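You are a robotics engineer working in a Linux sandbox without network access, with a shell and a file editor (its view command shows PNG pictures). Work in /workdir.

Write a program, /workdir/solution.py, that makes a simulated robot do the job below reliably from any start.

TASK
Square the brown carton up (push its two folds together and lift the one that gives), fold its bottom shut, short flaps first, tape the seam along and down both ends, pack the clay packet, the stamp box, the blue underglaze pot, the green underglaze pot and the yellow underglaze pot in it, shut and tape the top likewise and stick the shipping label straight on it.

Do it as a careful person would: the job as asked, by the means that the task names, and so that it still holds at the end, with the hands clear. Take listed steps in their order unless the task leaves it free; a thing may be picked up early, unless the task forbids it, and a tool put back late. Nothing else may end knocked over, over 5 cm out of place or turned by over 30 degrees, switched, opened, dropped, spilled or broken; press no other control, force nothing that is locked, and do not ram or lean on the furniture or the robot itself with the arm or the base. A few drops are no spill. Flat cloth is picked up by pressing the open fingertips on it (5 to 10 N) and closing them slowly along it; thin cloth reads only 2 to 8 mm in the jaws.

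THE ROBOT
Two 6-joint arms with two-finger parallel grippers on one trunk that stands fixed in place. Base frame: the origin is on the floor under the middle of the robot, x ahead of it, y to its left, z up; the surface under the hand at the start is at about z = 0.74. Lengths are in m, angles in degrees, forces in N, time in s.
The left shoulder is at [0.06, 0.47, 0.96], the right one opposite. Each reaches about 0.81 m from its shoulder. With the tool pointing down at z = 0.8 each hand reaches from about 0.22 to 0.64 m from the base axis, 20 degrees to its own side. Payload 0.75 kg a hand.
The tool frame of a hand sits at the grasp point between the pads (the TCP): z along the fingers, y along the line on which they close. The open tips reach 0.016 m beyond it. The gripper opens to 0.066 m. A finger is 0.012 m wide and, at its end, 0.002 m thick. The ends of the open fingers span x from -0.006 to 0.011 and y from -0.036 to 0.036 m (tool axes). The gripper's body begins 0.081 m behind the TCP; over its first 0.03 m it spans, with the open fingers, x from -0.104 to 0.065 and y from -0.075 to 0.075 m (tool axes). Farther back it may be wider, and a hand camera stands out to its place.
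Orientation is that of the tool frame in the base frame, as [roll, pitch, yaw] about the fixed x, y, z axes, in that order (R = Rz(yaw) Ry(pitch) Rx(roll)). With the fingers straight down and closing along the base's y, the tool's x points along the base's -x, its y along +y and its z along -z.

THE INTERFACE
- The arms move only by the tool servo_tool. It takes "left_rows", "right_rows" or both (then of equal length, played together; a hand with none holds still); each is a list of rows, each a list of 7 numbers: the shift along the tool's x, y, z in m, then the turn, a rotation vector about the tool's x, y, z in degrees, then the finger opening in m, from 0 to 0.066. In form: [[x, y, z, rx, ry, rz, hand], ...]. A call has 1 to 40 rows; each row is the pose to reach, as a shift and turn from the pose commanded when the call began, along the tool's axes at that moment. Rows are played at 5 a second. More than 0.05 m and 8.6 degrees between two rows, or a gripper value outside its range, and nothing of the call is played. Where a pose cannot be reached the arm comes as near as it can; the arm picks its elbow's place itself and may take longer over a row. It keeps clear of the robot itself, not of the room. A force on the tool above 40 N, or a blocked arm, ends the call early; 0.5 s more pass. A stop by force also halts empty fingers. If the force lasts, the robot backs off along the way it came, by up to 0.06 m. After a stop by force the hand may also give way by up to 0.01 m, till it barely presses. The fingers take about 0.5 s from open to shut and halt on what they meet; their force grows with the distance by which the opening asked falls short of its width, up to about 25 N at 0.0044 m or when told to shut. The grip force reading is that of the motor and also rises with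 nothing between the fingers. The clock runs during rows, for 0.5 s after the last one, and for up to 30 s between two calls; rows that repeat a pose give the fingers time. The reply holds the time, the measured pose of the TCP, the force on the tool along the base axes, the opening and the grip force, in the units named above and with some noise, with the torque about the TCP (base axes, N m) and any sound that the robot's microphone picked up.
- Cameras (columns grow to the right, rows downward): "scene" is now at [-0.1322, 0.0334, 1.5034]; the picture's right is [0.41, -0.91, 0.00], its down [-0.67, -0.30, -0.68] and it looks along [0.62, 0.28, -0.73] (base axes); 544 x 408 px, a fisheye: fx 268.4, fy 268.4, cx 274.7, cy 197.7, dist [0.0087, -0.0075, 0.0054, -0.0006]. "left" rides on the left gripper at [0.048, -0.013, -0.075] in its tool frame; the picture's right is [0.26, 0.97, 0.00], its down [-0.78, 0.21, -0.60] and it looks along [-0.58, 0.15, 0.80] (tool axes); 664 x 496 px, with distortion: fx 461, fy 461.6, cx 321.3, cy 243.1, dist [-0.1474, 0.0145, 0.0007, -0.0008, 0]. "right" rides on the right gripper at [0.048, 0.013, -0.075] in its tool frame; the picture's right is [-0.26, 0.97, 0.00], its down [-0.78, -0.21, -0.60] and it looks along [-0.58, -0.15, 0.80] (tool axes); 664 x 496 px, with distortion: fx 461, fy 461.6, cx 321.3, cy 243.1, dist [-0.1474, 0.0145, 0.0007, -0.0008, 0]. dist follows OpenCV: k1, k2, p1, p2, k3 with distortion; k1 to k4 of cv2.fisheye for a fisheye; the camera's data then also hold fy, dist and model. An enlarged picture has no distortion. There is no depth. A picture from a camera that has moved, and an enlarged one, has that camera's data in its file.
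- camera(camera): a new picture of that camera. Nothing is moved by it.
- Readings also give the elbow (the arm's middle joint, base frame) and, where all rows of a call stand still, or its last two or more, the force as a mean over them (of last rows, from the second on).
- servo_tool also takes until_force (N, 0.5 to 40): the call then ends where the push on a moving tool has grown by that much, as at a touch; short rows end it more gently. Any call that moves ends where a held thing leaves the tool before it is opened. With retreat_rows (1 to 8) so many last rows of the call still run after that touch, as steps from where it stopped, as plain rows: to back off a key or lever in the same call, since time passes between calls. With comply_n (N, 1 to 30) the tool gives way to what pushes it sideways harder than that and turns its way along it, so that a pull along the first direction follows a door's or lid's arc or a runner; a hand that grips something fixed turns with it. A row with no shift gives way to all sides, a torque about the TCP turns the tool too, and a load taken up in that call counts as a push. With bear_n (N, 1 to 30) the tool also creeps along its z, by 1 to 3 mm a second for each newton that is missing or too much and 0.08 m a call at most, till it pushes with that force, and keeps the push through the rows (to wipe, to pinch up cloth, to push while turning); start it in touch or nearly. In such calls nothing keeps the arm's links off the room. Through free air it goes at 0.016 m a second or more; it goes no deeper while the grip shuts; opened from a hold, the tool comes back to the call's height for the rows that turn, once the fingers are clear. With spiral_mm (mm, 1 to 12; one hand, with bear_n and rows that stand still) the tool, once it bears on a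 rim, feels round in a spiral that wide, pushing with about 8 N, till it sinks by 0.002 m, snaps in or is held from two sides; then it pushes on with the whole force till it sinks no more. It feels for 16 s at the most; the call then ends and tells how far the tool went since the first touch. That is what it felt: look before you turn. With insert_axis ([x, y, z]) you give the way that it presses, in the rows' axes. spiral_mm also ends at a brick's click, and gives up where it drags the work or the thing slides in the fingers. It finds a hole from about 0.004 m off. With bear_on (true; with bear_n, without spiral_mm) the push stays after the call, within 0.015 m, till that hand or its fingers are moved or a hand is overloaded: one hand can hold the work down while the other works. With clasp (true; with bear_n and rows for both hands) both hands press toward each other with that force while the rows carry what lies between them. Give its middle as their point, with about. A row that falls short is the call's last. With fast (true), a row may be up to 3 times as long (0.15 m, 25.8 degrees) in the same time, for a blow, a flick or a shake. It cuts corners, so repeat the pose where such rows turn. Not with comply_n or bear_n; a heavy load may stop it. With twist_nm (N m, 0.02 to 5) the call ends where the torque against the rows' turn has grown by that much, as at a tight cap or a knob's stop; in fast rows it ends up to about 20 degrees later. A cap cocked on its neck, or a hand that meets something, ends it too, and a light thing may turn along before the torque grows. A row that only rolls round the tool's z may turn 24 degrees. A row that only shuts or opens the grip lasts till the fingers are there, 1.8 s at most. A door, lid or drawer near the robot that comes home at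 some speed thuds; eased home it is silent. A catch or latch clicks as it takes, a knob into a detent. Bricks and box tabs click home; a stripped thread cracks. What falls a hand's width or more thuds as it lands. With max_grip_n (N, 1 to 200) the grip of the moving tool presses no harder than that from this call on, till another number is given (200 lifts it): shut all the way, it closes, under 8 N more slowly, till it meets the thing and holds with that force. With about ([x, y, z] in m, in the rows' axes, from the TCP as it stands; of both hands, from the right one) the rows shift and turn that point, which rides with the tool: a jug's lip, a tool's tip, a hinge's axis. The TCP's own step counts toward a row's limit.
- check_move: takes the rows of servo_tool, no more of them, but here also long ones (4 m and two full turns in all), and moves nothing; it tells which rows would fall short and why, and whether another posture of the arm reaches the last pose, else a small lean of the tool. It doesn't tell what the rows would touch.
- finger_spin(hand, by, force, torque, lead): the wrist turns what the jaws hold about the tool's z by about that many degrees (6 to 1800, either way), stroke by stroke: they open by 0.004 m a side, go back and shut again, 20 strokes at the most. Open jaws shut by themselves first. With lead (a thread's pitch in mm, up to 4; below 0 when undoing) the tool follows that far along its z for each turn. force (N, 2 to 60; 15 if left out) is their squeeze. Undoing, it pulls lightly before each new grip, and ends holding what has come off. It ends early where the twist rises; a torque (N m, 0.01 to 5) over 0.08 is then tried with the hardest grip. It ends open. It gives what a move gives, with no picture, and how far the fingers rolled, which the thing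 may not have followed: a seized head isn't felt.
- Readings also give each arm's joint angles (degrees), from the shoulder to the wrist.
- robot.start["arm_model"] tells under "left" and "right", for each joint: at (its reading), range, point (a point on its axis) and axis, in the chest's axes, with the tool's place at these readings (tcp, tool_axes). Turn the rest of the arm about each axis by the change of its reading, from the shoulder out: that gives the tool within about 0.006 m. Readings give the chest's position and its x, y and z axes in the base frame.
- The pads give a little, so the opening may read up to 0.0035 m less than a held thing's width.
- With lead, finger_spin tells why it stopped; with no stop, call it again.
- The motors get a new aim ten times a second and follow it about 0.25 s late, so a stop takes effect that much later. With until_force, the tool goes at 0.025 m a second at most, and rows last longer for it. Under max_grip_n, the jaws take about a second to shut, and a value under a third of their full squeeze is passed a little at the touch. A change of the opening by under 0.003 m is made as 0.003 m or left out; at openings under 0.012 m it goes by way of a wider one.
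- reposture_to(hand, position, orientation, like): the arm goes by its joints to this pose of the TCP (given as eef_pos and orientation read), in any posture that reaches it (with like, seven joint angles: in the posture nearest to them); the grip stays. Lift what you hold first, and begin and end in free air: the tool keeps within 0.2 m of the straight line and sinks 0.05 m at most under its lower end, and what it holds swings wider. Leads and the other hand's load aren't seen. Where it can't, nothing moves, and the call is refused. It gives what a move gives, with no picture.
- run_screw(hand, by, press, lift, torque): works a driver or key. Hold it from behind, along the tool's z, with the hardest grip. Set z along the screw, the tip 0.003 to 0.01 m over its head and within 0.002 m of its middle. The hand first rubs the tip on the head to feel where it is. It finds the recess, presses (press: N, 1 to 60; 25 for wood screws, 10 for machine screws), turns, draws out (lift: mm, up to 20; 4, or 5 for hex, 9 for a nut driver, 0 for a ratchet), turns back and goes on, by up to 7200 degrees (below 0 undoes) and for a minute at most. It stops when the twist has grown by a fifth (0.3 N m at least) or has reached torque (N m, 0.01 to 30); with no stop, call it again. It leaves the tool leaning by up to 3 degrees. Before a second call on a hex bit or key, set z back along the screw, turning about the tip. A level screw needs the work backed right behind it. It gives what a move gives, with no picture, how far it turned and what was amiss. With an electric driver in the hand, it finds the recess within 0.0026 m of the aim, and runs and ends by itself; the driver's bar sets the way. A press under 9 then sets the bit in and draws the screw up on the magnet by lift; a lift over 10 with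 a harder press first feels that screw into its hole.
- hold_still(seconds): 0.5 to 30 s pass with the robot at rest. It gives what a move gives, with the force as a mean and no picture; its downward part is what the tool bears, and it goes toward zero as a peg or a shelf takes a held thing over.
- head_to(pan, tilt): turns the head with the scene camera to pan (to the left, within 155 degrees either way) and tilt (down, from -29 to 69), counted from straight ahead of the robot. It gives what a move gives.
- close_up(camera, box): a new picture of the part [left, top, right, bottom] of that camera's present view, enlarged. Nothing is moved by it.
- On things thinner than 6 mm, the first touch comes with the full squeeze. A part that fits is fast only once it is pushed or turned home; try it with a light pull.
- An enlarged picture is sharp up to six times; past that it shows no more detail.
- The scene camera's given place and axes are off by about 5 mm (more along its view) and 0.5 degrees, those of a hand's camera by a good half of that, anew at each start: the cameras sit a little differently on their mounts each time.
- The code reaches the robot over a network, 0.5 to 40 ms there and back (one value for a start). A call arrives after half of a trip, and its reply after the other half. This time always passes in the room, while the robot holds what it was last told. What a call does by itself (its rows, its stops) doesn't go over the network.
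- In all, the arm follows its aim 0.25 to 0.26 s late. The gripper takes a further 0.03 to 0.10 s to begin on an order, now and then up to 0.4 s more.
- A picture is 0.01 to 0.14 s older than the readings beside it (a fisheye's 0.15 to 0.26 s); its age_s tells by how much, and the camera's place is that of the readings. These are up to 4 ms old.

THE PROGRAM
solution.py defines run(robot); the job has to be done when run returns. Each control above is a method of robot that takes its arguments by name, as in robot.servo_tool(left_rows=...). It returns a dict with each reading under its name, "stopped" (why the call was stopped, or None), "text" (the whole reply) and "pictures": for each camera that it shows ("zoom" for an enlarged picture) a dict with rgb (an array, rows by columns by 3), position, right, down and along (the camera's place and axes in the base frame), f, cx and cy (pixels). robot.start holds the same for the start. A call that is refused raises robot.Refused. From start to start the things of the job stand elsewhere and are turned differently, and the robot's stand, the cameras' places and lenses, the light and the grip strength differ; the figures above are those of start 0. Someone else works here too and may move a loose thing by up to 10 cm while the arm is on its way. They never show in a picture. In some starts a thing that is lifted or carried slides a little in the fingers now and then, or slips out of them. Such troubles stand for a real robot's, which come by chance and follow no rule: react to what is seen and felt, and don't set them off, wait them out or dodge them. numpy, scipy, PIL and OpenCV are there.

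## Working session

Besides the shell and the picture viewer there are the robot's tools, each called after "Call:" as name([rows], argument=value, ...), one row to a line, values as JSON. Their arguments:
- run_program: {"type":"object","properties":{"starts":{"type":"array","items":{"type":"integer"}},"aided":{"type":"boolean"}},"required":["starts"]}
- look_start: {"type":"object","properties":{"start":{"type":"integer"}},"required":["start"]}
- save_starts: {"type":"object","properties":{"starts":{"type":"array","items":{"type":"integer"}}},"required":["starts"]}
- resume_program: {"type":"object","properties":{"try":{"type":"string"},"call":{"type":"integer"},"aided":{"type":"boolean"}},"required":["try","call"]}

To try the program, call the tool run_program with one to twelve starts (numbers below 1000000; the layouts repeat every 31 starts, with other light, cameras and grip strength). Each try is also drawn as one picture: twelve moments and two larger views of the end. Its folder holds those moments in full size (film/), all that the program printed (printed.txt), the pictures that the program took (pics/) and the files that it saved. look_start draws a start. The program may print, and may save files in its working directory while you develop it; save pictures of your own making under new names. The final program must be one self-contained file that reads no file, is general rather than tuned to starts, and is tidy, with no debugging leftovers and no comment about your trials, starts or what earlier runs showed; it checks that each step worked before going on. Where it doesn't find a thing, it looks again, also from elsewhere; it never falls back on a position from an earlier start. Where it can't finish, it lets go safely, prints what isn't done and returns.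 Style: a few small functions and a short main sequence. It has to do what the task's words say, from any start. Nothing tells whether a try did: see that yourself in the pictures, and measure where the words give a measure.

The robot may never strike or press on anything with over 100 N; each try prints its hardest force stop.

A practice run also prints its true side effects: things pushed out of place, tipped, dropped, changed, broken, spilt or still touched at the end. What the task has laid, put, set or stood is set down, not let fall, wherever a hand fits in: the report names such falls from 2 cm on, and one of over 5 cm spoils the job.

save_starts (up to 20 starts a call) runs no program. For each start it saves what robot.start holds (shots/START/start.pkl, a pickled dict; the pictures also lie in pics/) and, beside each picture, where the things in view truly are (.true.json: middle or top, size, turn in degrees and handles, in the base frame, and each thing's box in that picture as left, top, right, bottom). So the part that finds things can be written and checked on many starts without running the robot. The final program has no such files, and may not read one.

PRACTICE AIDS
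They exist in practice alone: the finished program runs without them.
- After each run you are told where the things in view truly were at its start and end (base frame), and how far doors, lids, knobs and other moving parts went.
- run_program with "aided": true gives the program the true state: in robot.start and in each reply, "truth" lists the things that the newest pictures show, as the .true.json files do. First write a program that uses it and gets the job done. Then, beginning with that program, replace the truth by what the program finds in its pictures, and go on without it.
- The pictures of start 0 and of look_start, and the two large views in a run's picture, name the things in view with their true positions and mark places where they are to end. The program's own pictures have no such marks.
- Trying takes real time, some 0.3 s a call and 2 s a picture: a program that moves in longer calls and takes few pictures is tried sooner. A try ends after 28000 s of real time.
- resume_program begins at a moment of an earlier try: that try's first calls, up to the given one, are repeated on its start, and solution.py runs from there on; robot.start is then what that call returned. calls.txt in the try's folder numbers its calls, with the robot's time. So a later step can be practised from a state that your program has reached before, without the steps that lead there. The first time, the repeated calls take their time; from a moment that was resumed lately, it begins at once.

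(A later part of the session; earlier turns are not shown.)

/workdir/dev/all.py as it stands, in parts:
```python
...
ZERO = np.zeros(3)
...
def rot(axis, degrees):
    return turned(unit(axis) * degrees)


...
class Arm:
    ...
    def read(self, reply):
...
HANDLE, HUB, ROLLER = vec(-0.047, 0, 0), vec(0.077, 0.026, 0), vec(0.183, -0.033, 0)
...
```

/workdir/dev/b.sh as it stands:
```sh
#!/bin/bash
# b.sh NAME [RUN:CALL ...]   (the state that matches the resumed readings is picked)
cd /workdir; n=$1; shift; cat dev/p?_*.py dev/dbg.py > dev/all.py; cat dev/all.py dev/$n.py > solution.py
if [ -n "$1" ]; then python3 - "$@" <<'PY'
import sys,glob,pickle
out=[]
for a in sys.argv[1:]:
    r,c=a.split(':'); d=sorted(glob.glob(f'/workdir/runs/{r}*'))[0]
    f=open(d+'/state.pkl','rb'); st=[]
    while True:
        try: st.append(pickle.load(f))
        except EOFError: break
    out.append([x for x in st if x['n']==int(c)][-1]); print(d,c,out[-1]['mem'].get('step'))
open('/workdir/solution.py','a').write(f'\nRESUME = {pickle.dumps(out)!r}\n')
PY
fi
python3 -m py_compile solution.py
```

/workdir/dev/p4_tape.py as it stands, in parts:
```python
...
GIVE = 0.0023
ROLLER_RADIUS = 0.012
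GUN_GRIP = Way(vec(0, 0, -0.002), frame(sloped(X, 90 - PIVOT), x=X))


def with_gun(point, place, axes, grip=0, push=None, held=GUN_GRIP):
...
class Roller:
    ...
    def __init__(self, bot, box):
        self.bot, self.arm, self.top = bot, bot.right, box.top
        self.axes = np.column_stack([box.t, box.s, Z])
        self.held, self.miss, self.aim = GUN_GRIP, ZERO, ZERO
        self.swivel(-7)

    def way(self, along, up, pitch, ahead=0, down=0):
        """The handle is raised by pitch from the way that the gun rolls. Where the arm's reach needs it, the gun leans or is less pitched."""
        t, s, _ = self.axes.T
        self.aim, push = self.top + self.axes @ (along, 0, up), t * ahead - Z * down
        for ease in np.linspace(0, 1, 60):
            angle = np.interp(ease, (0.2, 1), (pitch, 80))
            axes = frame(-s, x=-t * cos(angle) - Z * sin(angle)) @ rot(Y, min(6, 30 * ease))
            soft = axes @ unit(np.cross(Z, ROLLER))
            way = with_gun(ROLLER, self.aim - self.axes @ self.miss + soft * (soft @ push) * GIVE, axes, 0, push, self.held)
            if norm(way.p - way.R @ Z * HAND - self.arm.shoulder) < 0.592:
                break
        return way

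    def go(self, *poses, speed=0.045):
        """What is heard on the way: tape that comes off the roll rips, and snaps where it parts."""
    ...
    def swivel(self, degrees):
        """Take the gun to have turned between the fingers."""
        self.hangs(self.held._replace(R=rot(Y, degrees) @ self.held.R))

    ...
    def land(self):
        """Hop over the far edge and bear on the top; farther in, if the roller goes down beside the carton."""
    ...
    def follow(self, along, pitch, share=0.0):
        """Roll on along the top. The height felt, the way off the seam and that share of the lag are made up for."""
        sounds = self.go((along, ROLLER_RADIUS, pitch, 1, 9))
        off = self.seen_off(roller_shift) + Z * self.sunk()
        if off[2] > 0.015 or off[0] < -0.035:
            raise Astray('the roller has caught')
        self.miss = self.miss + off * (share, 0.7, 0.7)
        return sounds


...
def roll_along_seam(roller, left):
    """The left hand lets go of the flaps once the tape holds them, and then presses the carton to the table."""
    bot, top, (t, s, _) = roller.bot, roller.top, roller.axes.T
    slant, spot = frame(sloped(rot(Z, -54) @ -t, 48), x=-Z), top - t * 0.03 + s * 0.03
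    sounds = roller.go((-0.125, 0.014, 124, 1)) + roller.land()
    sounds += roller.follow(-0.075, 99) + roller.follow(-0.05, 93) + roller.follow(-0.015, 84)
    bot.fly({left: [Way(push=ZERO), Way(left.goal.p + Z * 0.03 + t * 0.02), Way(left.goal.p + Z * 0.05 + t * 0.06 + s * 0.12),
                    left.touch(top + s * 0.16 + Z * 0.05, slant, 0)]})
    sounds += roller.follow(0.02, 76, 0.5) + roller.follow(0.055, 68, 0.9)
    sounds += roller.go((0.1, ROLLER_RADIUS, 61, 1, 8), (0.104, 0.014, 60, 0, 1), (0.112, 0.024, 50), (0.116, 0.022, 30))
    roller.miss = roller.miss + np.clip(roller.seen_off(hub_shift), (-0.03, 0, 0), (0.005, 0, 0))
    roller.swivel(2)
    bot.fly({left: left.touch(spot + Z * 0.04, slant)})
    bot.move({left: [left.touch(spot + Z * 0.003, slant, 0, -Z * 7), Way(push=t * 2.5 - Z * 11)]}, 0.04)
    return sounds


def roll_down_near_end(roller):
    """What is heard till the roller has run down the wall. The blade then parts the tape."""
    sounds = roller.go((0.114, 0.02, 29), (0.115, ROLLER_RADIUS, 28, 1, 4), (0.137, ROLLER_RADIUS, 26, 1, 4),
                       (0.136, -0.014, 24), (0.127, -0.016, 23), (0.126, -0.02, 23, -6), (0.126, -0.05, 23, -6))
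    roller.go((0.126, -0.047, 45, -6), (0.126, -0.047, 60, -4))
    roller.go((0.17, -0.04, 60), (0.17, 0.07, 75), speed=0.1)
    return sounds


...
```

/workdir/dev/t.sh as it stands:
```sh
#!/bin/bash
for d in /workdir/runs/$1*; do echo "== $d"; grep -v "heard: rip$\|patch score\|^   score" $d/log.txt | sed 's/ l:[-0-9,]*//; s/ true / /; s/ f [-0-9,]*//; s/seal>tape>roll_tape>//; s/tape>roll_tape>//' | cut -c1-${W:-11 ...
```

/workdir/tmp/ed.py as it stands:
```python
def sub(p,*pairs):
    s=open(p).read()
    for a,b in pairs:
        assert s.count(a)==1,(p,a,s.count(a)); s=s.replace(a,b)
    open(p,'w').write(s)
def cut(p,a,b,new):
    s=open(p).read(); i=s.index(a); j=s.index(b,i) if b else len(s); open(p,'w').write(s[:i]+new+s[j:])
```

Call:
resume_program(try="112_start20", call=421, aided=true)

```text
start 20: the program ran to its end; ended at 990 s after 66 calls; force stops 0; side effects: none; picture: runs/116_start20/film.png
truly, at the start (base frame, m): clay packet middle [0.383, 0.138, 0.759], turned -95.0 degrees; brown carton inside top [0.254, -0.195, 0.818], turned -85.0 degrees; stamp box middle [0.445, 0.024, 0.756], turned 112.0 degrees; blue underglaze pot middle [0.277, 0.11, 0.763], turned 5.0 degrees; green underglaze pot middle [0.341, 0.037, 0.763], turned -67.0 degrees; yellow underglaze pot middle [0.493, -0.101, 0.763], turned 43.0 degrees; shipping label middle [0.545, 0.101, 0.815], turned -92.0 degrees; brown carton left wall middle [0.3, -0.155, 0.748], turned to 2.0 degrees (shut 90.0, open 0.0); brown carton front top flap middle [0.397, -0.182, 0.742], turned to 0.0 degrees (shut 90.0, open 0.0); brown carton left top flap middle [0.39, -0.147, 0.748], turned to 0.0 degrees (shut 90.0, open 0.0); brown carton back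 wall middle [0.316, -0.34, 0.751], turned to 178.0 degrees (shut 90.0, open 0.0); brown carton back top flap middle [0.409, -0.331, 0.751], turned to 0.0 degrees (shut 90.0, open 0.0); brown carton left bottom flap middle [0.21, -0.163, 0.748], turned to 0.0 degrees (shut 90.0, open 0.0); brown carton back bottom flap middle [0.223, -0.348, 0.751], turned to 0.0 degrees (shut 90.0, open 0.0); label feeder middle [0.571, 0.1, 0.777], turned -92.0 degrees; leaflet middle [0.713, -0.191, 0.873], turned -91.0 degrees
truly, at the end (base frame, m): brown carton middle [0.445, -0.042, 0.797], turned -41.0 degrees; shipping label middle [0.545, 0.101, 0.815], turned -92.0 degrees; middle mould piece middle [0.385, 0.563, 0.779], turned -98.0 degrees; middle mould piece middle [0.45, 0.478, 0.779], turned -85.0 degrees; red wedge middle [0.375, 0.686, 0.797], turned -90.0 degrees; red tape gun middle [0.453, -0.574, 0.769], turned 27.0 degrees; pressure block middle [0.495, 0.565, 0.775], turned -86.0 degrees; brown carton back top flap middle [0.374, -0.133, 0.853], turned to 90.2 degrees (shut 90.0, open 0.0); slip funnel middle [0.375, 0.737, 0.769], turned -90.0 degrees; brown carton back wall middle [0.348, -0.162, 0.797], turned to 92.4 degrees (shut 90.0, open 0.0); brown carton right top flap middle [0.451, -0.152, 0.846], turned to 94.6 degrees (shut 90.0, open 0.0); slip funnel middle [0.375, 0.783, 0.769], turned -90.0 degrees; brown carton right wall middle [0.481, -0.176, 0.797], turned to 87.6 degrees (shut 90.0, open 0.0)
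truly, parts that move: brown carton left wall turns from 90 (shut) to 0 (open) degrees: 2 at the start, 2 to 87.6 on the way, 87.6 at the end; brown carton front top flap turns from 90 (shut) to 0 (open) degrees: 0 at the start, 0 to 90.4 on the way, 90.4 at the end; brown carton left top flap turns from 90 (shut) to 0 (open) degrees: 0 at the start, 0 to 91.2 on the way, 91.2 at the end; brown carton back wall turns from 90 (shut) to 0 (open) degrees: 178 at the start, 92.4 to 178 on the way, 92.4 at the end; brown carton back top flap turns from 90 (shut) to 0 (open) degrees: 0 at the start, 0 to 90.4 on the way, 90.2 at the end; brown carton left bottom flap turns from 90 (shut) to 0 (open) degrees: 0 at the start, 0 to 89.7 on the way, 89.7 at the end; brown carton back bottom flap turns from 90 (shut) to 0 (open) degrees: 0 at the start, 0 to 90.1 on the way, 90 at the end; brown carton right top flap turns from 90 (shut) to 0 (open) degrees: 94.6 at the start, 94.6 to 94.6 on the way, 94.6 at the end
```

Call:
resume_program(try="112_start5", call=443, aided=true)

```text
start 5: the program ran to its end; ended at 1110 s after 89 calls; force stops 1, the hardest at 47 N; side effects: none; picture: runs/117_start5/film.png
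truly, at the start (base frame, m): clay packet middle [0.54, 0.319, 0.759], turned -61.0 degrees; brown carton inside top [0.339, -0.114, 0.818], turned -81.0 degrees; stamp box middle [0.465, 0.139, 0.756], turned -99.0 degrees; blue underglaze pot middle [0.369, 0.176, 0.763], turned -87.0 degrees; green underglaze pot middle [0.318, 0.311, 0.763], turned 55.0 degrees; yellow underglaze pot middle [0.404, 0.058, 0.763], turned -6.0 degrees; shipping label middle [0.574, 0.175, 0.815], turned -92.0 degrees; brown carton left bottom flap middle [0.294, -0.086, 0.748], turned to 0.0 degrees (shut 90.0, open 0.0); brown carton front bottom flap middle [0.295, -0.121, 0.742], turned to 0.0 degrees (shut 90.0, open 0.0); brown carton left wall middle [0.382, -0.071, 0.748], turned to 2.0 degrees (shut 90.0, open 0.0); brown carton back bottom flap middle [0.32, -0.269, 0.751], turned to 0.0 degrees (shut 90.0, open 0.0); brown carton back wall middle [0.412, -0.254, 0.751], turned to 178.0 degrees (shut 90.0, open 0.0); brown carton left top flap middle [0.471, -0.057, 0.748], turned to 0.0 degrees (shut 90.0, open 0.0); brown carton front top flap middle [0.481, -0.091, 0.742], turned to 0.0 degrees (shut 90.0, open 0.0); brown carton back top flap middle [0.505, -0.239, 0.751], turned to 0.0 degrees (shut 90.0, open 0.0); label feeder middle [0.6, 0.174, 0.777], turned -92.0 degrees
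truly, at the end (base frame, m): brown carton middle [0.438, -0.03, 0.797], turned -37.0 degrees; clay packet middle [0.347, -0.019, 0.766], turned -34.0 degrees; stamp box middle [0.455, -0.1, 0.763], turned -38.0 degrees; blue underglaze pot middle [0.433, -0.054, 0.793], turned -24.0 degrees; green underglaze pot middle [0.389, -0.078, 0.766], turned 111.0 degrees; yellow underglaze pot middle [0.397, -0.03, 0.77], turned 47.0 degrees; shipping label middle [0.574, 0.175, 0.815], turned -92.0 degrees; red tape gun middle [0.45, -0.478, 0.769], turned 6.0 degrees; middle mould piece middle [0.5, 0.579, 0.779], turned -85.0 degrees; middle mould piece middle [0.435, 0.664, 0.779], turned -98.0 degrees; brown carton back top flap middle [0.373, -0.125, 0.853], turned to 90.4 degrees (shut 90.0, open 0.0); brown carton back wall middle [0.35, -0.156, 0.797], turned to 92.0 degrees (shut 90.0, open 0.0); brown carton right top flap middle [0.453, -0.138, 0.845], turned to 95.9 degrees (shut 90.0, open 0.0); pressure block middle [0.545, 0.665, 0.775], turned -86.0 degrees; red wedge middle [0.425, 0.786, 0.797], turned -90.0 degrees
truly, parts that move: brown carton left bottom flap turns from 90 (shut) to 0 (open) degrees: 0 at the start, 0 to 158 on the way, 89.7 at the end; brown carton front bottom flap turns from 90 (shut) to 0 (open) degrees: 0 at the start, -29.6 to 90.8 on the way, 90 at the end; brown carton left wall turns from 90 (shut) to 0 (open) degrees: 2 at the start, 2 to 135 on the way, 88 at the end; brown carton back bottom flap turns from 90 (shut) to 0 (open) degrees: 0 at the start, -36 to 90.5 on the way, 90 at the end; brown carton back wall turns from 90 (shut) to 0 (open) degrees: 178 at the start, 45 to 178 on the way, 92 at the end; brown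 carton left top flap turns from 90 (shut) to 0 (open) degrees: 0 at the start, -88.5 to 146.6 on the way, 93.9 at the end; brown carton front top flap turns from 90 (shut) to 0 (open) degrees: 0 at the start, -119.7 to 90.5 on the way, 90.5 at the end; brown carton back top flap turns from 90 (shut) to 0 (open) degrees: 0 at the start, -29.5 to 90.7 on the way, 90.4 at the end
```

```bash
cd /workdir; W=70 dev/t.sh 116; W=120 dev/t.sh 117
```

```text
== /workdir/runs/116_start20
   gun 430,-605,769 27 0,0,0 0|   gun score 0.67 -1,8,1|432 seen -105,0,47 held -1,1,-14 -2,14,-1
-155,40 115 pv 13 1 -158,4,32 be 114 ln 0|-150,-42 134 pv 14 1 -150,6,-50 be 133 ln 0|-126,-42 134 pv 14 1 -124,7,-56 be 134 ln -1
-125,-32 134,9 pv 14 -7 -123,9,-54 be 127 ln -1|-125,8 130,8 pv 14 -8 -125,7,-16 be 123 ln -1|-125,14 124,1 pv 14 -2 -123,7,-4 be 122 ln -1
-120,36 116 pv 13 -1 -124,4,18 be 114 ln -1|-94,28 108 pv 13 -1 -99,4,13 be 106 ln -1|442 seen -96,1,28 miss 0,0,0
-94,26 107 pv 13 0 -98,4,13 be 106 ln -1|-94,12 103,1,9 pv 13 7 -86,4,13 be 108 ln -1|   sunk -0.0031
-75,12 99,1,9 pv 13 6 -65,7,13 be 104 ln 0|446 seen -73,5,12 miss 0,0,0|-50,12 93,1,9 pv 13 6 -40,3,11 be 97 ln 0
448 seen -45,2,12 miss 0,4,-2|-15,12 84,1,9 pv 13 4 -9,0,12 be 86 ln -1|450 seen -11,0,12 miss 0,6,-3
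20,12 76,1,9 pv 11 1 18,-6,11 be 75 ln -3|453 seen 14,-2,12 miss 0,6,-5|55,12 68,1,9 pv 11 0 52,-5,11 be 65 ln -3
455 seen 51,-1,12 miss -3,4,-5|   ! 456 roll_along_seam>go heard: rip, rip|100,12 61,1,8 pv 11 -1 98,-2,11 be 57 ln -3
104,14 60,0,1 pv 12 0 99,-2,12 be 57 ln -2|112,24 50 pv 12 1 111,-2,22 be 48 ln -2|116,22 30 pv 13 1 115,0,21 be 29 ln -1
460 seen 116,3,22 miss -7,3,-5|114,20 29 pv 12 0 111,4,14 be 27 ln -1|115,12 28,1,4 pv 13 1 128,5,-5 be 28 ln 1
137,12 26,1,4 pv 12 1 147,3,-9 be 26 ln 0|136,-14 24 pv 12 1 137,7,-17 be 23 ln 0|127,-16 23 pv 12 0 126,6,-22 be 21 ln 0
126,-20 23,-6 pv 12 6 128,7,-33 be 26 ln 0|126,-50 23,-6 pv 12 6 126,6,-55 be 26 ln 0|   ! 470 roll_down_near_end>go heard: snap, rip, snap
126,-47 45,-6 pv 9 10 133,-8,-63 be 50 ln -4|126,-47 60,-4 pv 9 9 139,-3,-52 be 65 ln -2|170,-40 60 pv 11 7 188,0,-50 be 64 ln -1
170,70 75 pv 11 8 192,1,59 be 80 ln -2|   strip True|   back 4,4,0 0
True|486 box 398,-100,851 138 skew 1 err 2,2 -1,-2 92,93,86,94 bt=90 rt=95|   shows 25,22,17,11,6,15,25,31,33,32 17,17,17,17
== /workdir/runs/117_start5
   gun 409,-497,769 7 0,0,0 3|   gun score 0.53 125,95,106|   back 32,9,0 10
   gun 439,-496,769 6 0,0,0 3|   gun score 0.67 -1,8,-4|476 seen -103,0,42 held -5,1,-15 -1,13,-1
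-155,40 115 pv 12 3 -155,-3,41 be 117 ln -2|-150,-42 134 pv 12 3 -145,0,-33 be 137 ln 0|-126,-42 134 pv 12 3 -127,0,-42 be 137 ln -1
-125,-32 134,9 pv 12 -4 -125,0,-39 be 131 ln -2|-125,8 130,8 pv 12 -4 -125,1,1 be 126 ln -2|-125,14 124,1 pv 13 2 -114,3,12 be 126 ln -2
-120,36 116 pv 12 3 -117,0,30 be 118 ln -2|-94,28 108 pv 12 2 -91,-1,21 be 110 ln -2|486 seen -94,-3,28 miss 0,0,0
-94,26 107 pv 12 2 -93,0,17 be 108 ln -2|-94,12 103,1,9 pv 10 4 -90,-2,13 be 107 ln -2|   sunk -0.0031
-75,12 99,1,9 pv 10 5 -68,-4,13 be 103 ln -3|490 seen -73,-4,12 miss 0,0,0|-50,12 93,1,9 pv 9 5 -43,-6,13 be 97 ln -4
492 seen -47,-4,12 miss 0,-2,-2|-15,12 84,1,9 pv 7 4 -10,-8,12 be 87 ln -5|494 seen -12,-5,12 miss 0,-4,-4
20,12 76,1,9 pv 6 3 16,-8,12 be 77 ln -6|497 seen 14,-6,12 miss 0,-7,-6|55,12 68,1,9 pv 4 2 51,-13,12 be 68 ln -9
499 seen 48,-9,12 miss -3,-11,-8|   ! 500 roll_along_seam>go heard: rip, rip|100,12 61,1,8 pv 2 1 102,-12,12 be 61 ln -11
104,14 60,0,1 pv 2 2 101,-13,14 be 60 ln -12|112,24 50 pv 2 2 109,-13,26 be 50 ln -11|116,22 30 pv 2 1 109,-10,24 be 30 ln -11
504 seen 110,16,22 miss -9,-18,-8|114,20 29 pv 2 1 114,-5,24 be 29 ln -9|115,12 28,1,4 pv 2 1 126,-6,-3 be 29 ln -9
137,12 26,1,4 pv 2 1 148,-5,-5 be 27 ln -9|136,-14 24 pv 2 1 137,-3,-11 be 24 ln -9|127,-16 23 pv 2 1 126,-4,-19 be 23 ln -10
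126,-20 23,-6 pv -4 6 128,-21,-26 be 27 ln -16|126,-50 23,-6 pv -8 6 129,-30,-46 be 27 ln -19|   ! 514 roll_down_near_end>go heard: snap
126,-47 45,-6 pv -9 9 132,-37,-46 be 50 ln -21|126,-47 60,-4 pv -10 9 140,-37,-39 be 66 ln -21|170,-40 60 pv 5 3 173,3,-41 be 61 ln -6
170,70 75 pv 5 4 179,6,63 be 77 ln -7|   strip True|   back 4,7,0 10
True|531 box 394,-92,851 143 skew 1 err 0,1 0,-1 93,94,86,94 bt=90 rt=96|   shows 25,23,21,18,15,11,9,12,14,13 22,22,21,16
```

```bash
cd /workdir; grep -A1 "   !" runs/117_start5/log.txt | grep -v heard | head -4 | cut -c1-250; grep -i "force stop\|hardest" runs/117_start5/printed.txt runs/117_start5/calls.txt | head -3; python3 - <<'E'
exec(open('tmp/ed.py').read())
sub('dev/p4_tape.py',("@ rot(Y, min(6, 30 * ease))","@ rot(Y, self.lean + min(6, 30 * ease)) @ rot(X, self.steer)"),
("self.held, self.miss, self.aim = GUN_GRIP, ZERO, ZERO\n","self.held, self.miss, self.aim, self.lean, self.steer = GUN_GRIP, ZERO, ZERO, 1, STEER\n"),
("ROLLER_RADIUS = 0.012\n","ROLLER_RADIUS = 0.012\n# The turn about its length with which the gun runs straight.\nSTEER = 4\n"),
("        self.miss = self.miss + off * (share, 0.7, 0.7)\n","        self.miss, self.steer = self.miss + off * (share, 0, 0.7), STEER - np.clip(400 * off[1], -6, 6)\n"),
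("The height felt, the way off the seam and that share of the lag are made up for.","The height felt and that share of the lag are made up for, and the roller is steered back to the seam."),
("    roller.swivel(2)\n","    roller.lean, roller.steer = 5, STEER\n    roller.miss = roller.miss - Y * 0.005\n"))
E
dev/b.sh e26 112_start21:568 112_start20:421 112_start5:443
```

```text
-125,-32 134,9 pv 12 -4 true -125,0,-39 be 131 ln -2 f -19,8,-5 l:110,0,-57
-125,8 130,8 pv 12 -4 true -125,1,1 be 126 ln -2 f -11,4,-4 l:110,0,-57
-125,14 124,1 pv 13 2 true -114,3,12 be 126 ln -2 f -10,10,-3 l:110,0,-57
--
/workdir/runs/112_start21 568 long2
/workdir/runs/112_start20 421 long2
/workdir/runs/112_start5 443 long2
```

Call:
resume_program(try="112_start5", call=443, aided=true)

```text
start 5: the program ran to its end; ended at 1047 s after 68 calls; force stops 0; side effects: none; picture: runs/118_start5/film.png
truly, at the start (base frame, m): clay packet middle [0.54, 0.319, 0.759], turned -61.0 degrees; brown carton inside top [0.339, -0.114, 0.818], turned -81.0 degrees; stamp box middle [0.465, 0.139, 0.756], turned -99.0 degrees; blue underglaze pot middle [0.369, 0.176, 0.763], turned -87.0 degrees; green underglaze pot middle [0.318, 0.311, 0.763], turned 55.0 degrees; yellow underglaze pot middle [0.404, 0.058, 0.763], turned -6.0 degrees; shipping label middle [0.574, 0.175, 0.815], turned -92.0 degrees; brown carton left bottom flap middle [0.294, -0.086, 0.748], turned to 0.0 degrees (shut 90.0, open 0.0); brown carton front bottom flap middle [0.295, -0.121, 0.742], turned to 0.0 degrees (shut 90.0, open 0.0); brown carton left wall middle [0.382, -0.071, 0.748], turned to 2.0 degrees (shut 90.0, open 0.0); brown carton back bottom flap middle [0.32, -0.269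, 0.751], turned to 0.0 degrees (shut 90.0, open 0.0); brown carton back wall middle [0.412, -0.254, 0.751], turned to 178.0 degrees (shut 90.0, open 0.0); brown carton left top flap middle [0.471, -0.057, 0.748], turned to 0.0 degrees (shut 90.0, open 0.0); brown carton front top flap middle [0.481, -0.091, 0.742], turned to 0.0 degrees (shut 90.0, open 0.0); brown carton back top flap middle [0.505, -0.239, 0.751], turned to 0.0 degrees (shut 90.0, open 0.0); label feeder middle [0.6, 0.174, 0.777], turned -92.0 degrees
truly, at the end (base frame, m): brown carton middle [0.437, -0.029, 0.797], turned -37.0 degrees; shipping label middle [0.574, 0.175, 0.815], turned -92.0 degrees; red tape gun middle [0.452, -0.478, 0.769], turned 6.0 degrees; middle mould piece middle [0.5, 0.579, 0.779], turned -85.0 degrees; middle mould piece middle [0.435, 0.664, 0.779], turned -98.0 degrees; brown carton back top flap middle [0.372, -0.125, 0.853], turned to 90.4 degrees (shut 90.0, open 0.0); brown carton back wall middle [0.349, -0.155, 0.797], turned to 92.1 degrees (shut 90.0, open 0.0); brown carton right top flap middle [0.452, -0.138, 0.845], turned to 95.9 degrees (shut 90.0, open 0.0); pressure block middle [0.545, 0.665, 0.775], turned -86.0 degrees; red wedge middle [0.425, 0.786, 0.797], turned -90.0 degrees
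truly, parts that move: brown carton left bottom flap turns from 90 (shut) to 0 (open) degrees: 0 at the start, 0 to 89.7 on the way, 89.7 at the end; brown carton front bottom flap turns from 90 (shut) to 0 (open) degrees: 0 at the start, 0 to 0 on the way, 0 at the end; brown carton left wall turns from 90 (shut) to 0 (open) degrees: 2 at the start, 2 to 87.9 on the way, 87.9 at the end; brown carton back bottom flap turns from 90 (shut) to 0 (open) degrees: 0 at the start, 0 to 90.1 on the way, 90 at the end; brown carton back wall turns from 90 (shut) to 0 (open) degrees: 178 at the start, 92.1 to 178 on the way, 92.1 at the end; brown carton left top flap turns from 90 (shut) to 0 (open) degrees: 0 at the start, 0 to 94 on the way, 93.2 at the end; brown carton front top flap turns from 90 (shut) to 0 (open) degrees: 0 at the start, 0 to 90.5 on the way, 90.4 at the end; brown carton back top flap turns from 90 (shut) to 0 (open) degrees: 0 at the start, 0 to 90.7 on the way, 90.4 at the end
```

Call:
resume_program(try="112_start21", call=568, aided=true)

```text
start 21: the program ran to its end; ended at 1317 s after 68 calls; force stops 0; side effects: none; picture: runs/119_start21/film.png
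truly, at the start (base frame, m): brown carton middle [0.469, -0.26, 0.742], turned -88.0 degrees; clay packet middle [0.362, 0.066, 0.759], turned 47.0 degrees; brown carton inside top [0.419, -0.262, 0.818], turned -88.0 degrees; stamp box middle [0.623, -0.131, 0.756], turned 47.0 degrees; blue underglaze pot middle [0.469, -0.029, 0.763], turned -80.0 degrees; green underglaze pot middle [0.464, 0.092, 0.763], turned -90.0 degrees; yellow underglaze pot middle [0.319, -0.051, 0.763], turned 22.0 degrees; shipping label middle [0.553, 0.03, 0.815], turned -86.0 degrees; brown carton back wall middle [0.474, -0.41, 0.751], turned to 178.0 degrees (shut 90.0, open 0.0); brown carton back bottom flap middle [0.381, -0.414, 0.751], turned to 0.0 degrees (shut 90.0, open 0.0); brown carton back top flap middle [0.568, -0.407, 0.751], turned to 0.0 degrees (shut 90.0, open 0.0); brown carton left wall middle [0.467, -0.225, 0.748], turned to 2.0 degrees (shut 90.0, open 0.0); brown carton front bottom flap middle [0.375, -0.264, 0.742], turned to 0.0 degrees (shut 90.0, open 0.0); brown carton left bottom flap middle [0.377, -0.229, 0.748], turned to 0.0 degrees (shut 90.0, open 0.0); brown carton front top flap middle [0.562, -0.257, 0.742], turned to 0.0 degrees (shut 90.0, open 0.0); brown carton left top flap middle [0.557, -0.222, 0.748], turned to 0.0 degrees (shut 90.0, open 0.0)
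truly, at the end (base frame, m): brown carton middle [0.428, -0.046, 0.797], turned -40.0 degrees; shipping label middle [0.553, 0.03, 0.815], turned -86.0 degrees; red wedge middle [0.425, 0.586, 0.797], turned -90.0 degrees; middle mould piece middle [0.435, 0.464, 0.779], turned -98.0 degrees; middle mould piece middle [0.5, 0.379, 0.779], turned -85.0 degrees; slip funnel middle [0.425, 0.637, 0.769], turned -90.0 degrees; pressure block middle [0.545, 0.465, 0.775], turned -86.0 degrees; slip funnel middle [0.425, 0.683, 0.769], turned -90.0 degrees; brown carton back top flap middle [0.358, -0.138, 0.853], turned to 90.3 degrees (shut 90.0, open 0.0); brown carton right top flap middle [0.436, -0.156, 0.846], turned to 94.0 degrees (shut 90.0, open 0.0); brown carton back wall middle [0.333, -0.168, 0.797], turned to 92.4 degrees (shut 90.0, open 0.0); funnel stand middle [0.425, 0.683, 0.751], turned -90.0 degrees; red tape gun middle [0.496, -0.64, 0.769], turned -7.0 degrees; slip funnel middle [0.425, 0.729, 0.769], turned -90.0 degrees; brown carton right wall middle [0.466, -0.179, 0.797], turned to 87.6 degrees (shut 90.0, open 0.0)
truly, parts that move: brown carton back wall turns from 90 (shut) to 0 (open) degrees: 178 at the start, 92.4 to 178 on the way, 92.4 at the end; brown carton back bottom flap turns from 90 (shut) to 0 (open) degrees: 0 at the start, 0 to 90.1 on the way, 90 at the end; brown carton back top flap turns from 90 (shut) to 0 (open) degrees: 0 at the start, 0 to 90.4 on the way, 90.3 at the end; brown carton left wall turns from 90 (shut) to 0 (open) degrees: 2 at the start, 2 to 87.6 on the way, 87.6 at the end; brown carton front bottom flap turns from 90 (shut) to 0 (open) degrees: 0 at the start, 0 to 0 on the way, 0 at the end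; brown carton left bottom flap turns from 90 (shut) to 0 (open) degrees: 0 at the start, 0 to 89.7 on the way, 89.7 at the end; brown carton front top flap turns from 90 (shut) to 0 (open) degrees: 0 at the start, 0 to 90.4 on the way, 90.4 at the end; brown carton left top flap turns from 90 (shut) to 0 (open) degrees: 0 at the start, 0 to 92.5 on the way, 91.9 at the end
```

```bash
cd /workdir; W=70 dev/t.sh 118;  W=70 dev/t.sh 119
```

```text
== /workdir/runs/118_start5
   gun 409,-497,769 7 0,0,0 3|   gun score 0.68 -1,6,-7|455 seen -107,-1,39 held -8,1,-12 -1,12,0
-155,40 115 pv 13 3 -153,3,44 be 117 ln 2|-150,-42 134 pv 12 3 -146,4,-30 be 137 ln 1|-126,-42 134 pv 13 3 -127,4,-40 be 137 ln 1
-125,-32 134,9 pv 13 -4 -127,7,-35 be 132 ln 1|-125,8 130,8 pv 12 -1 -106,7,17 be 132 ln 0|-125,14 124,1 pv 12 2 -115,7,11 be 126 ln 1
-120,36 116 pv 12 2 -118,3,33 be 118 ln 1|-94,28 108 pv 12 2 -92,4,24 be 110 ln 1|465 seen -95,4,28 miss 0,0,0
-94,26 107 pv 12 2 -90,-3,20 be 109 ln -1|-94,12 103,1,9 pv 12 4 -91,-3,13 be 107 ln 0|   sunk -0.0013
-75,12 99,1,9 pv 11 4 -70,-3,12 be 103 ln -1|469 seen -73,-1,12 miss 0,0,0|-50,12 93,1,9 pv 11 5 -42,-4,13 be 97 ln -1
471 seen -48,-2,12 miss 0,0,-1|-15,12 84,1,9 pv 10 4 -12,-5,11 be 87 ln -1|473 seen -15,-3,12 miss 0,0,-3
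20,12 76,1,9 pv 10 3 18,-8,11 be 78 ln -2|476 seen 16,-5,12 miss 0,0,-6|55,12 68,1,9 pv 8 1 48,-13,11 be 68 ln -4
478 seen 46,-9,12 miss -2,0,-7|100,12 61,1,8 pv 7 0 99,-15,11 be 60 ln -5|104,14 60,0,1 pv 7 1 100,-16,11 be 60 ln -5
112,24 50 pv 7 1 109,-18,24 be 51 ln -5|116,22 30 pv 7 0 107,-16,23 be 30 ln -5|483 seen 109,1,22 miss -11,0,-8
114,20 29 pv 7 1 111,-11,16 be 29 ln -2|115,12 28,1,4 pv 7 1 125,-11,-4 be 30 ln -1|137,12 26,1,4 pv 7 1 147,-10,-7 be 28 ln -1
136,-14 24 pv 7 1 137,-9,-13 be 24 ln -1|127,-16 23 pv 7 1 126,-9,-17 be 24 ln -1|126,-20 23,-6 pv 5 4 126,-17,-24 be 26 ln -3
126,-50 23,-6 pv 1 6 126,-28,-51 be 27 ln -7|   ! 493 roll_down_near_end>go heard: snap|126,-47 45,-6 pv -1 9 132,-34,-55 be 52 ln -9
126,-47 60,-4 pv -1 10 141,-34,-49 be 68 ln -9|170,-40 60 pv 7 3 176,-9,-43 be 62 ln -1|170,70 75 pv 7 4 180,-9,62 be 77 ln -1
   strip True|   back 7,7,0 10|True
510 box 393,-91,851 143 skew 0 err 0,1 0,-2 93,93,86,94 bt=90 rt=96|   shows 25,23,21,18,14,10,10,12,13,13 22,22,22,15|
== /workdir/runs/119_start21
   gun 451,-652,769 -7 0,0,0 0|   gun score 0.68 -13,-18,5|580 seen -112,-27,52 held 4,0,-12 -4,4,0
-155,40 115 pv 6 1 -159,7,39 be 116 ln 3|-150,-42 134 pv 6 0 -155,8,-42 be 134 ln 3|-126,-42 134 pv 6 0 -128,10,-47 be 135 ln 3
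-125,-32 134,9 pv 8 -5 -126,15,-37 be 131 ln 4|-125,8 130,8 pv 8 -8 -126,13,-7 be 125 ln 2|-125,14 124,1 pv 11 0 -122,26,7 be 124 ln 7
-120,36 116 pv 11 0 -123,23,27 be 116 ln 7|-94,28 108 pv 10 0 -98,21,18 be 108 ln 6|590 seen -91,17,28 miss 0,0,0
-94,26 107 pv 10 0 -95,8,19 be 107 ln 3|-94,12 103,1,9 pv 8 3 -97,7,13 be 106 ln 2|   sunk -0.0064
-75,12 99,1,9 pv 7 3 -71,6,13 be 103 ln 2|594 seen -73,5,12 miss 0,0,0|-50,12 93,1,9 pv 7 3 -47,1,12 be 96 ln 0
596 seen -49,2,12 miss 0,0,-4|-15,12 84,1,9 pv 5 2 -10,-2,12 be 86 ln -1|598 seen -13,-1,12 miss 0,0,-7
20,12 76,1,9 pv 4 0 20,-3,11 be 77 ln -2|601 seen 18,-3,12 miss 0,0,-10|55,12 68,1,9 pv 3 -1 46,-8,11 be 67 ln -4
603 seen 47,-8,12 miss -1,0,-14|100,12 61,1,8 pv 2 -3 98,-13,11 be 59 ln -6|104,14 60,0,1 pv 3 -1 99,-13,11 be 59 ln -5
112,24 50 pv 2 -1 106,-15,19 be 49 ln -6|116,22 30 pv 2 -2 102,-11,20 be 29 ln -6|608 seen 104,-3,22 miss -8,0,-17
114,20 29 pv 3 -1 112,-4,13 be 27 ln -1|115,12 28,1,4 pv 2 -1 127,-6,-5 be 29 ln -1|137,12 26,1,4 pv 3 -2 145,-4,-8 be 26 ln -1
136,-14 24 pv 3 -2 133,-2,-14 be 23 ln -1|   ! 615 roll_down_near_end>go heard: snap, rip|127,-16 23 pv 3 -1 127,-2,-21 be 22 ln -1
126,-20 23,-6 pv -3 3 128,-18,-32 be 26 ln -6|126,-50 23,-6 pv -5 4 127,-28,-57 be 27 ln -9|   ! 618 roll_down_near_end>go heard: snap
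126,-47 45,-6 pv -8 6 133,-39,-59 be 50 ln -12|126,-47 60,-4 pv -8 7 144,-36,-51 be 67 ln -11|170,-40 60 pv 4 0 178,-3,-47 be 60 ln 0
170,70 75 pv 4 1 186,0,60 be 75 ln 0|   strip False|   back 4,5,0 1
False|635 box 381,-107,851 139 skew 1 err 1,0 -1,-1 92,88,85,93 bt=90 rt=94|   shows 14,12,14,19,24,27,28,26,18,15 16,16,15,12
```

```bash
cd /workdir; python3 - <<'E'
exec(open('tmp/ed.py').read())
sub('dev/p4_tape.py',("@ rot(Y, self.lean + min(6, 30 * ease)) @ rot(X, self.steer)","@ rot(Y, np.interp(pitch, (30, 45, 60, 110), (12, 9, 3, 0)) + min(6, 30 * ease))"),
("self.held, self.miss, self.aim, self.lean, self.steer = GUN_GRIP, ZERO, ZERO, 1, STEER\n","self.held, self.miss, self.aim, self.aside = GUN_GRIP, ZERO, ZERO, 0.0\n"),
("# The turn about its length with which the gun runs straight.\nSTEER = 4\n",""),
("self.axes @ (along, 0, up)","self.axes @ (along, self.aside, up)"),
("        self.miss, self.steer = self.miss + off * (share, 0, 0.7), STEER - np.clip(400 * off[1], -6, 6)\n","        self.miss = self.miss + off * (share, 0, 0.7)\n        self.swivel(-0.7 * np.degrees(off[1] / ROLLER[0]))\n"),
("The height felt and that share of the lag are made up for, and the roller is steered back to the seam.","The height felt, the way off the seam and that share of the lag are made up for."),
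("    roller.lean, roller.steer = 5, STEER\n    roller.miss = roller.miss - Y * 0.005\n","    roller.aside = 0.014\n"),
("    sounds = roller.go((-0.125, 0.014, 124, 1)) + roller.land()\n","    roller.aside = 0.005\n    sounds = roller.go((-0.125, 0.014, 124, 1)) + roller.land()\n"),
("(0.112, 0.024, 50), (0.116, 0.022, 30))","(0.11, 0.024, 50), (0.112, 0.022, 30))"),
("""(0.114, 0.02, 29), (0.115, ROLLER_RADIUS, 28, 1, 4), (0.137, ROLLER_RADIUS, 26, 1, 4),
                       (0.136, -0.014, 24), (0.127, -0.016, 23), (0.126, -0.02, 23, -6)""","""(0.109, 0.02, 29), (0.109, ROLLER_RADIUS, 28, 0, 4), (0.124, ROLLER_RADIUS, 26, 0, 4),
                       (0.132, -0.012, 24), (0.127, -0.014, 23), (0.126, -0.018, 23, -6)"""))
E
dev/b.sh e26 112_start21:568 112_start20:421 112_start5:443
```

```text
/workdir/runs/112_start21 568 long2
/workdir/runs/112_start20 421 long2
/workdir/runs/112_start5 443 long2
```

Call:
resume_program(try="112_start21", call=568, aided=true)

```text
start 21: the program ran to its end; ended at 1318 s after 68 calls; force stops 0; side effects: none; picture: runs/120_start21/film.png
truly, at the start (base frame, m): brown carton middle [0.469, -0.26, 0.742], turned -88.0 degrees; clay packet middle [0.362, 0.066, 0.759], turned 47.0 degrees; brown carton inside top [0.419, -0.262, 0.818], turned -88.0 degrees; stamp box middle [0.623, -0.131, 0.756], turned 47.0 degrees; blue underglaze pot middle [0.469, -0.029, 0.763], turned -80.0 degrees; green underglaze pot middle [0.464, 0.092, 0.763], turned -90.0 degrees; yellow underglaze pot middle [0.319, -0.051, 0.763], turned 22.0 degrees; shipping label middle [0.553, 0.03, 0.815], turned -86.0 degrees; brown carton back wall middle [0.474, -0.41, 0.751], turned to 178.0 degrees (shut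 90.0, open 0.0); brown carton back bottom flap middle [0.381, -0.414, 0.751], turned to 0.0 degrees (shut 90.0, open 0.0); brown carton back top flap middle [0.568, -0.407, 0.751], turned to 0.0 degrees (shut 90.0, open 0.0); brown carton left wall middle [0.467, -0.225, 0.748], turned to 2.0 degrees (shut 90.0, open 0.0); brown carton front bottom flap middle [0.375, -0.264, 0.742], turned to 0.0 degrees (shut 90.0, open 0.0); brown carton left bottom flap middle [0.377, -0.229, 0.748], turned to 0.0 degrees (shut 90.0, open 0.0); brown carton front top flap middle [0.562, -0.257, 0.742], turned to 0.0 degrees (shut 90.0, open 0.0); brown carton left top flap middle [0.557, -0.222, 0.748], turned to 0.0 degrees (shut 90.0, open 0.0)
truly, at the end (base frame, m): brown carton middle [0.428, -0.047, 0.797], turned -40.0 degrees; shipping label middle [0.553, 0.03, 0.815], turned -86.0 degrees; red wedge middle [0.425, 0.586, 0.797], turned -90.0 degrees; middle mould piece middle [0.435, 0.464, 0.779], turned -98.0 degrees; middle mould piece middle [0.5, 0.379, 0.779], turned -85.0 degrees; slip funnel middle [0.425, 0.637, 0.769], turned -90.0 degrees; pressure block middle [0.545, 0.465, 0.775], turned -86.0 degrees; slip funnel middle [0.425, 0.683, 0.769], turned -90.0 degrees; brown carton back top flap middle [0.358, -0.139, 0.853], turned to 90.3 degrees (shut 90.0, open 0.0); brown carton right top flap middle [0.436, -0.156, 0.846], turned to 94.0 degrees (shut 90.0, open 0.0); brown carton back wall middle [0.333, -0.168, 0.797], turned to 92.4 degrees (shut 90.0, open 0.0); funnel stand middle [0.425, 0.683, 0.751], turned -90.0 degrees; red tape gun middle [0.495, -0.642, 0.769], turned -7.0 degrees; slip funnel middle [0.425, 0.729, 0.769], turned -90.0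 degrees; brown carton right wall middle [0.466, -0.179, 0.797], turned to 87.6 degrees (shut 90.0, open 0.0)
truly, parts that move: brown carton back wall turns from 90 (shut) to 0 (open) degrees: 178 at the start, 92.4 to 178 on the way, 92.4 at the end; brown carton back bottom flap turns from 90 (shut) to 0 (open) degrees: 0 at the start, 0 to 90.1 on the way, 90 at the end; brown carton back top flap turns from 90 (shut) to 0 (open) degrees: 0 at the start, 0 to 90.4 on the way, 90.3 at the end; brown carton left wall turns from 90 (shut) to 0 (open) degrees: 2 at the start, 2 to 87.6 on the way, 87.6 at the end; brown carton front bottom flap turns from 90 (shut) to 0 (open) degrees: 0 at the start, 0 to 0 on the way, 0 at the end; brown carton left bottom flap turns from 90 (shut) to 0 (open) degrees: 0 at the start, 0 to 89.7 on the way, 89.7 at the end; brown carton front top flap turns from 90 (shut) to 0 (open) degrees: 0 at the start, 0 to 90.5 on the way, 90.4 at the end; brown carton left top flap turns from 90 (shut) to 0 (open) degrees: 0 at the start, 0 to 94.7 on the way, 93.2 at the end
```

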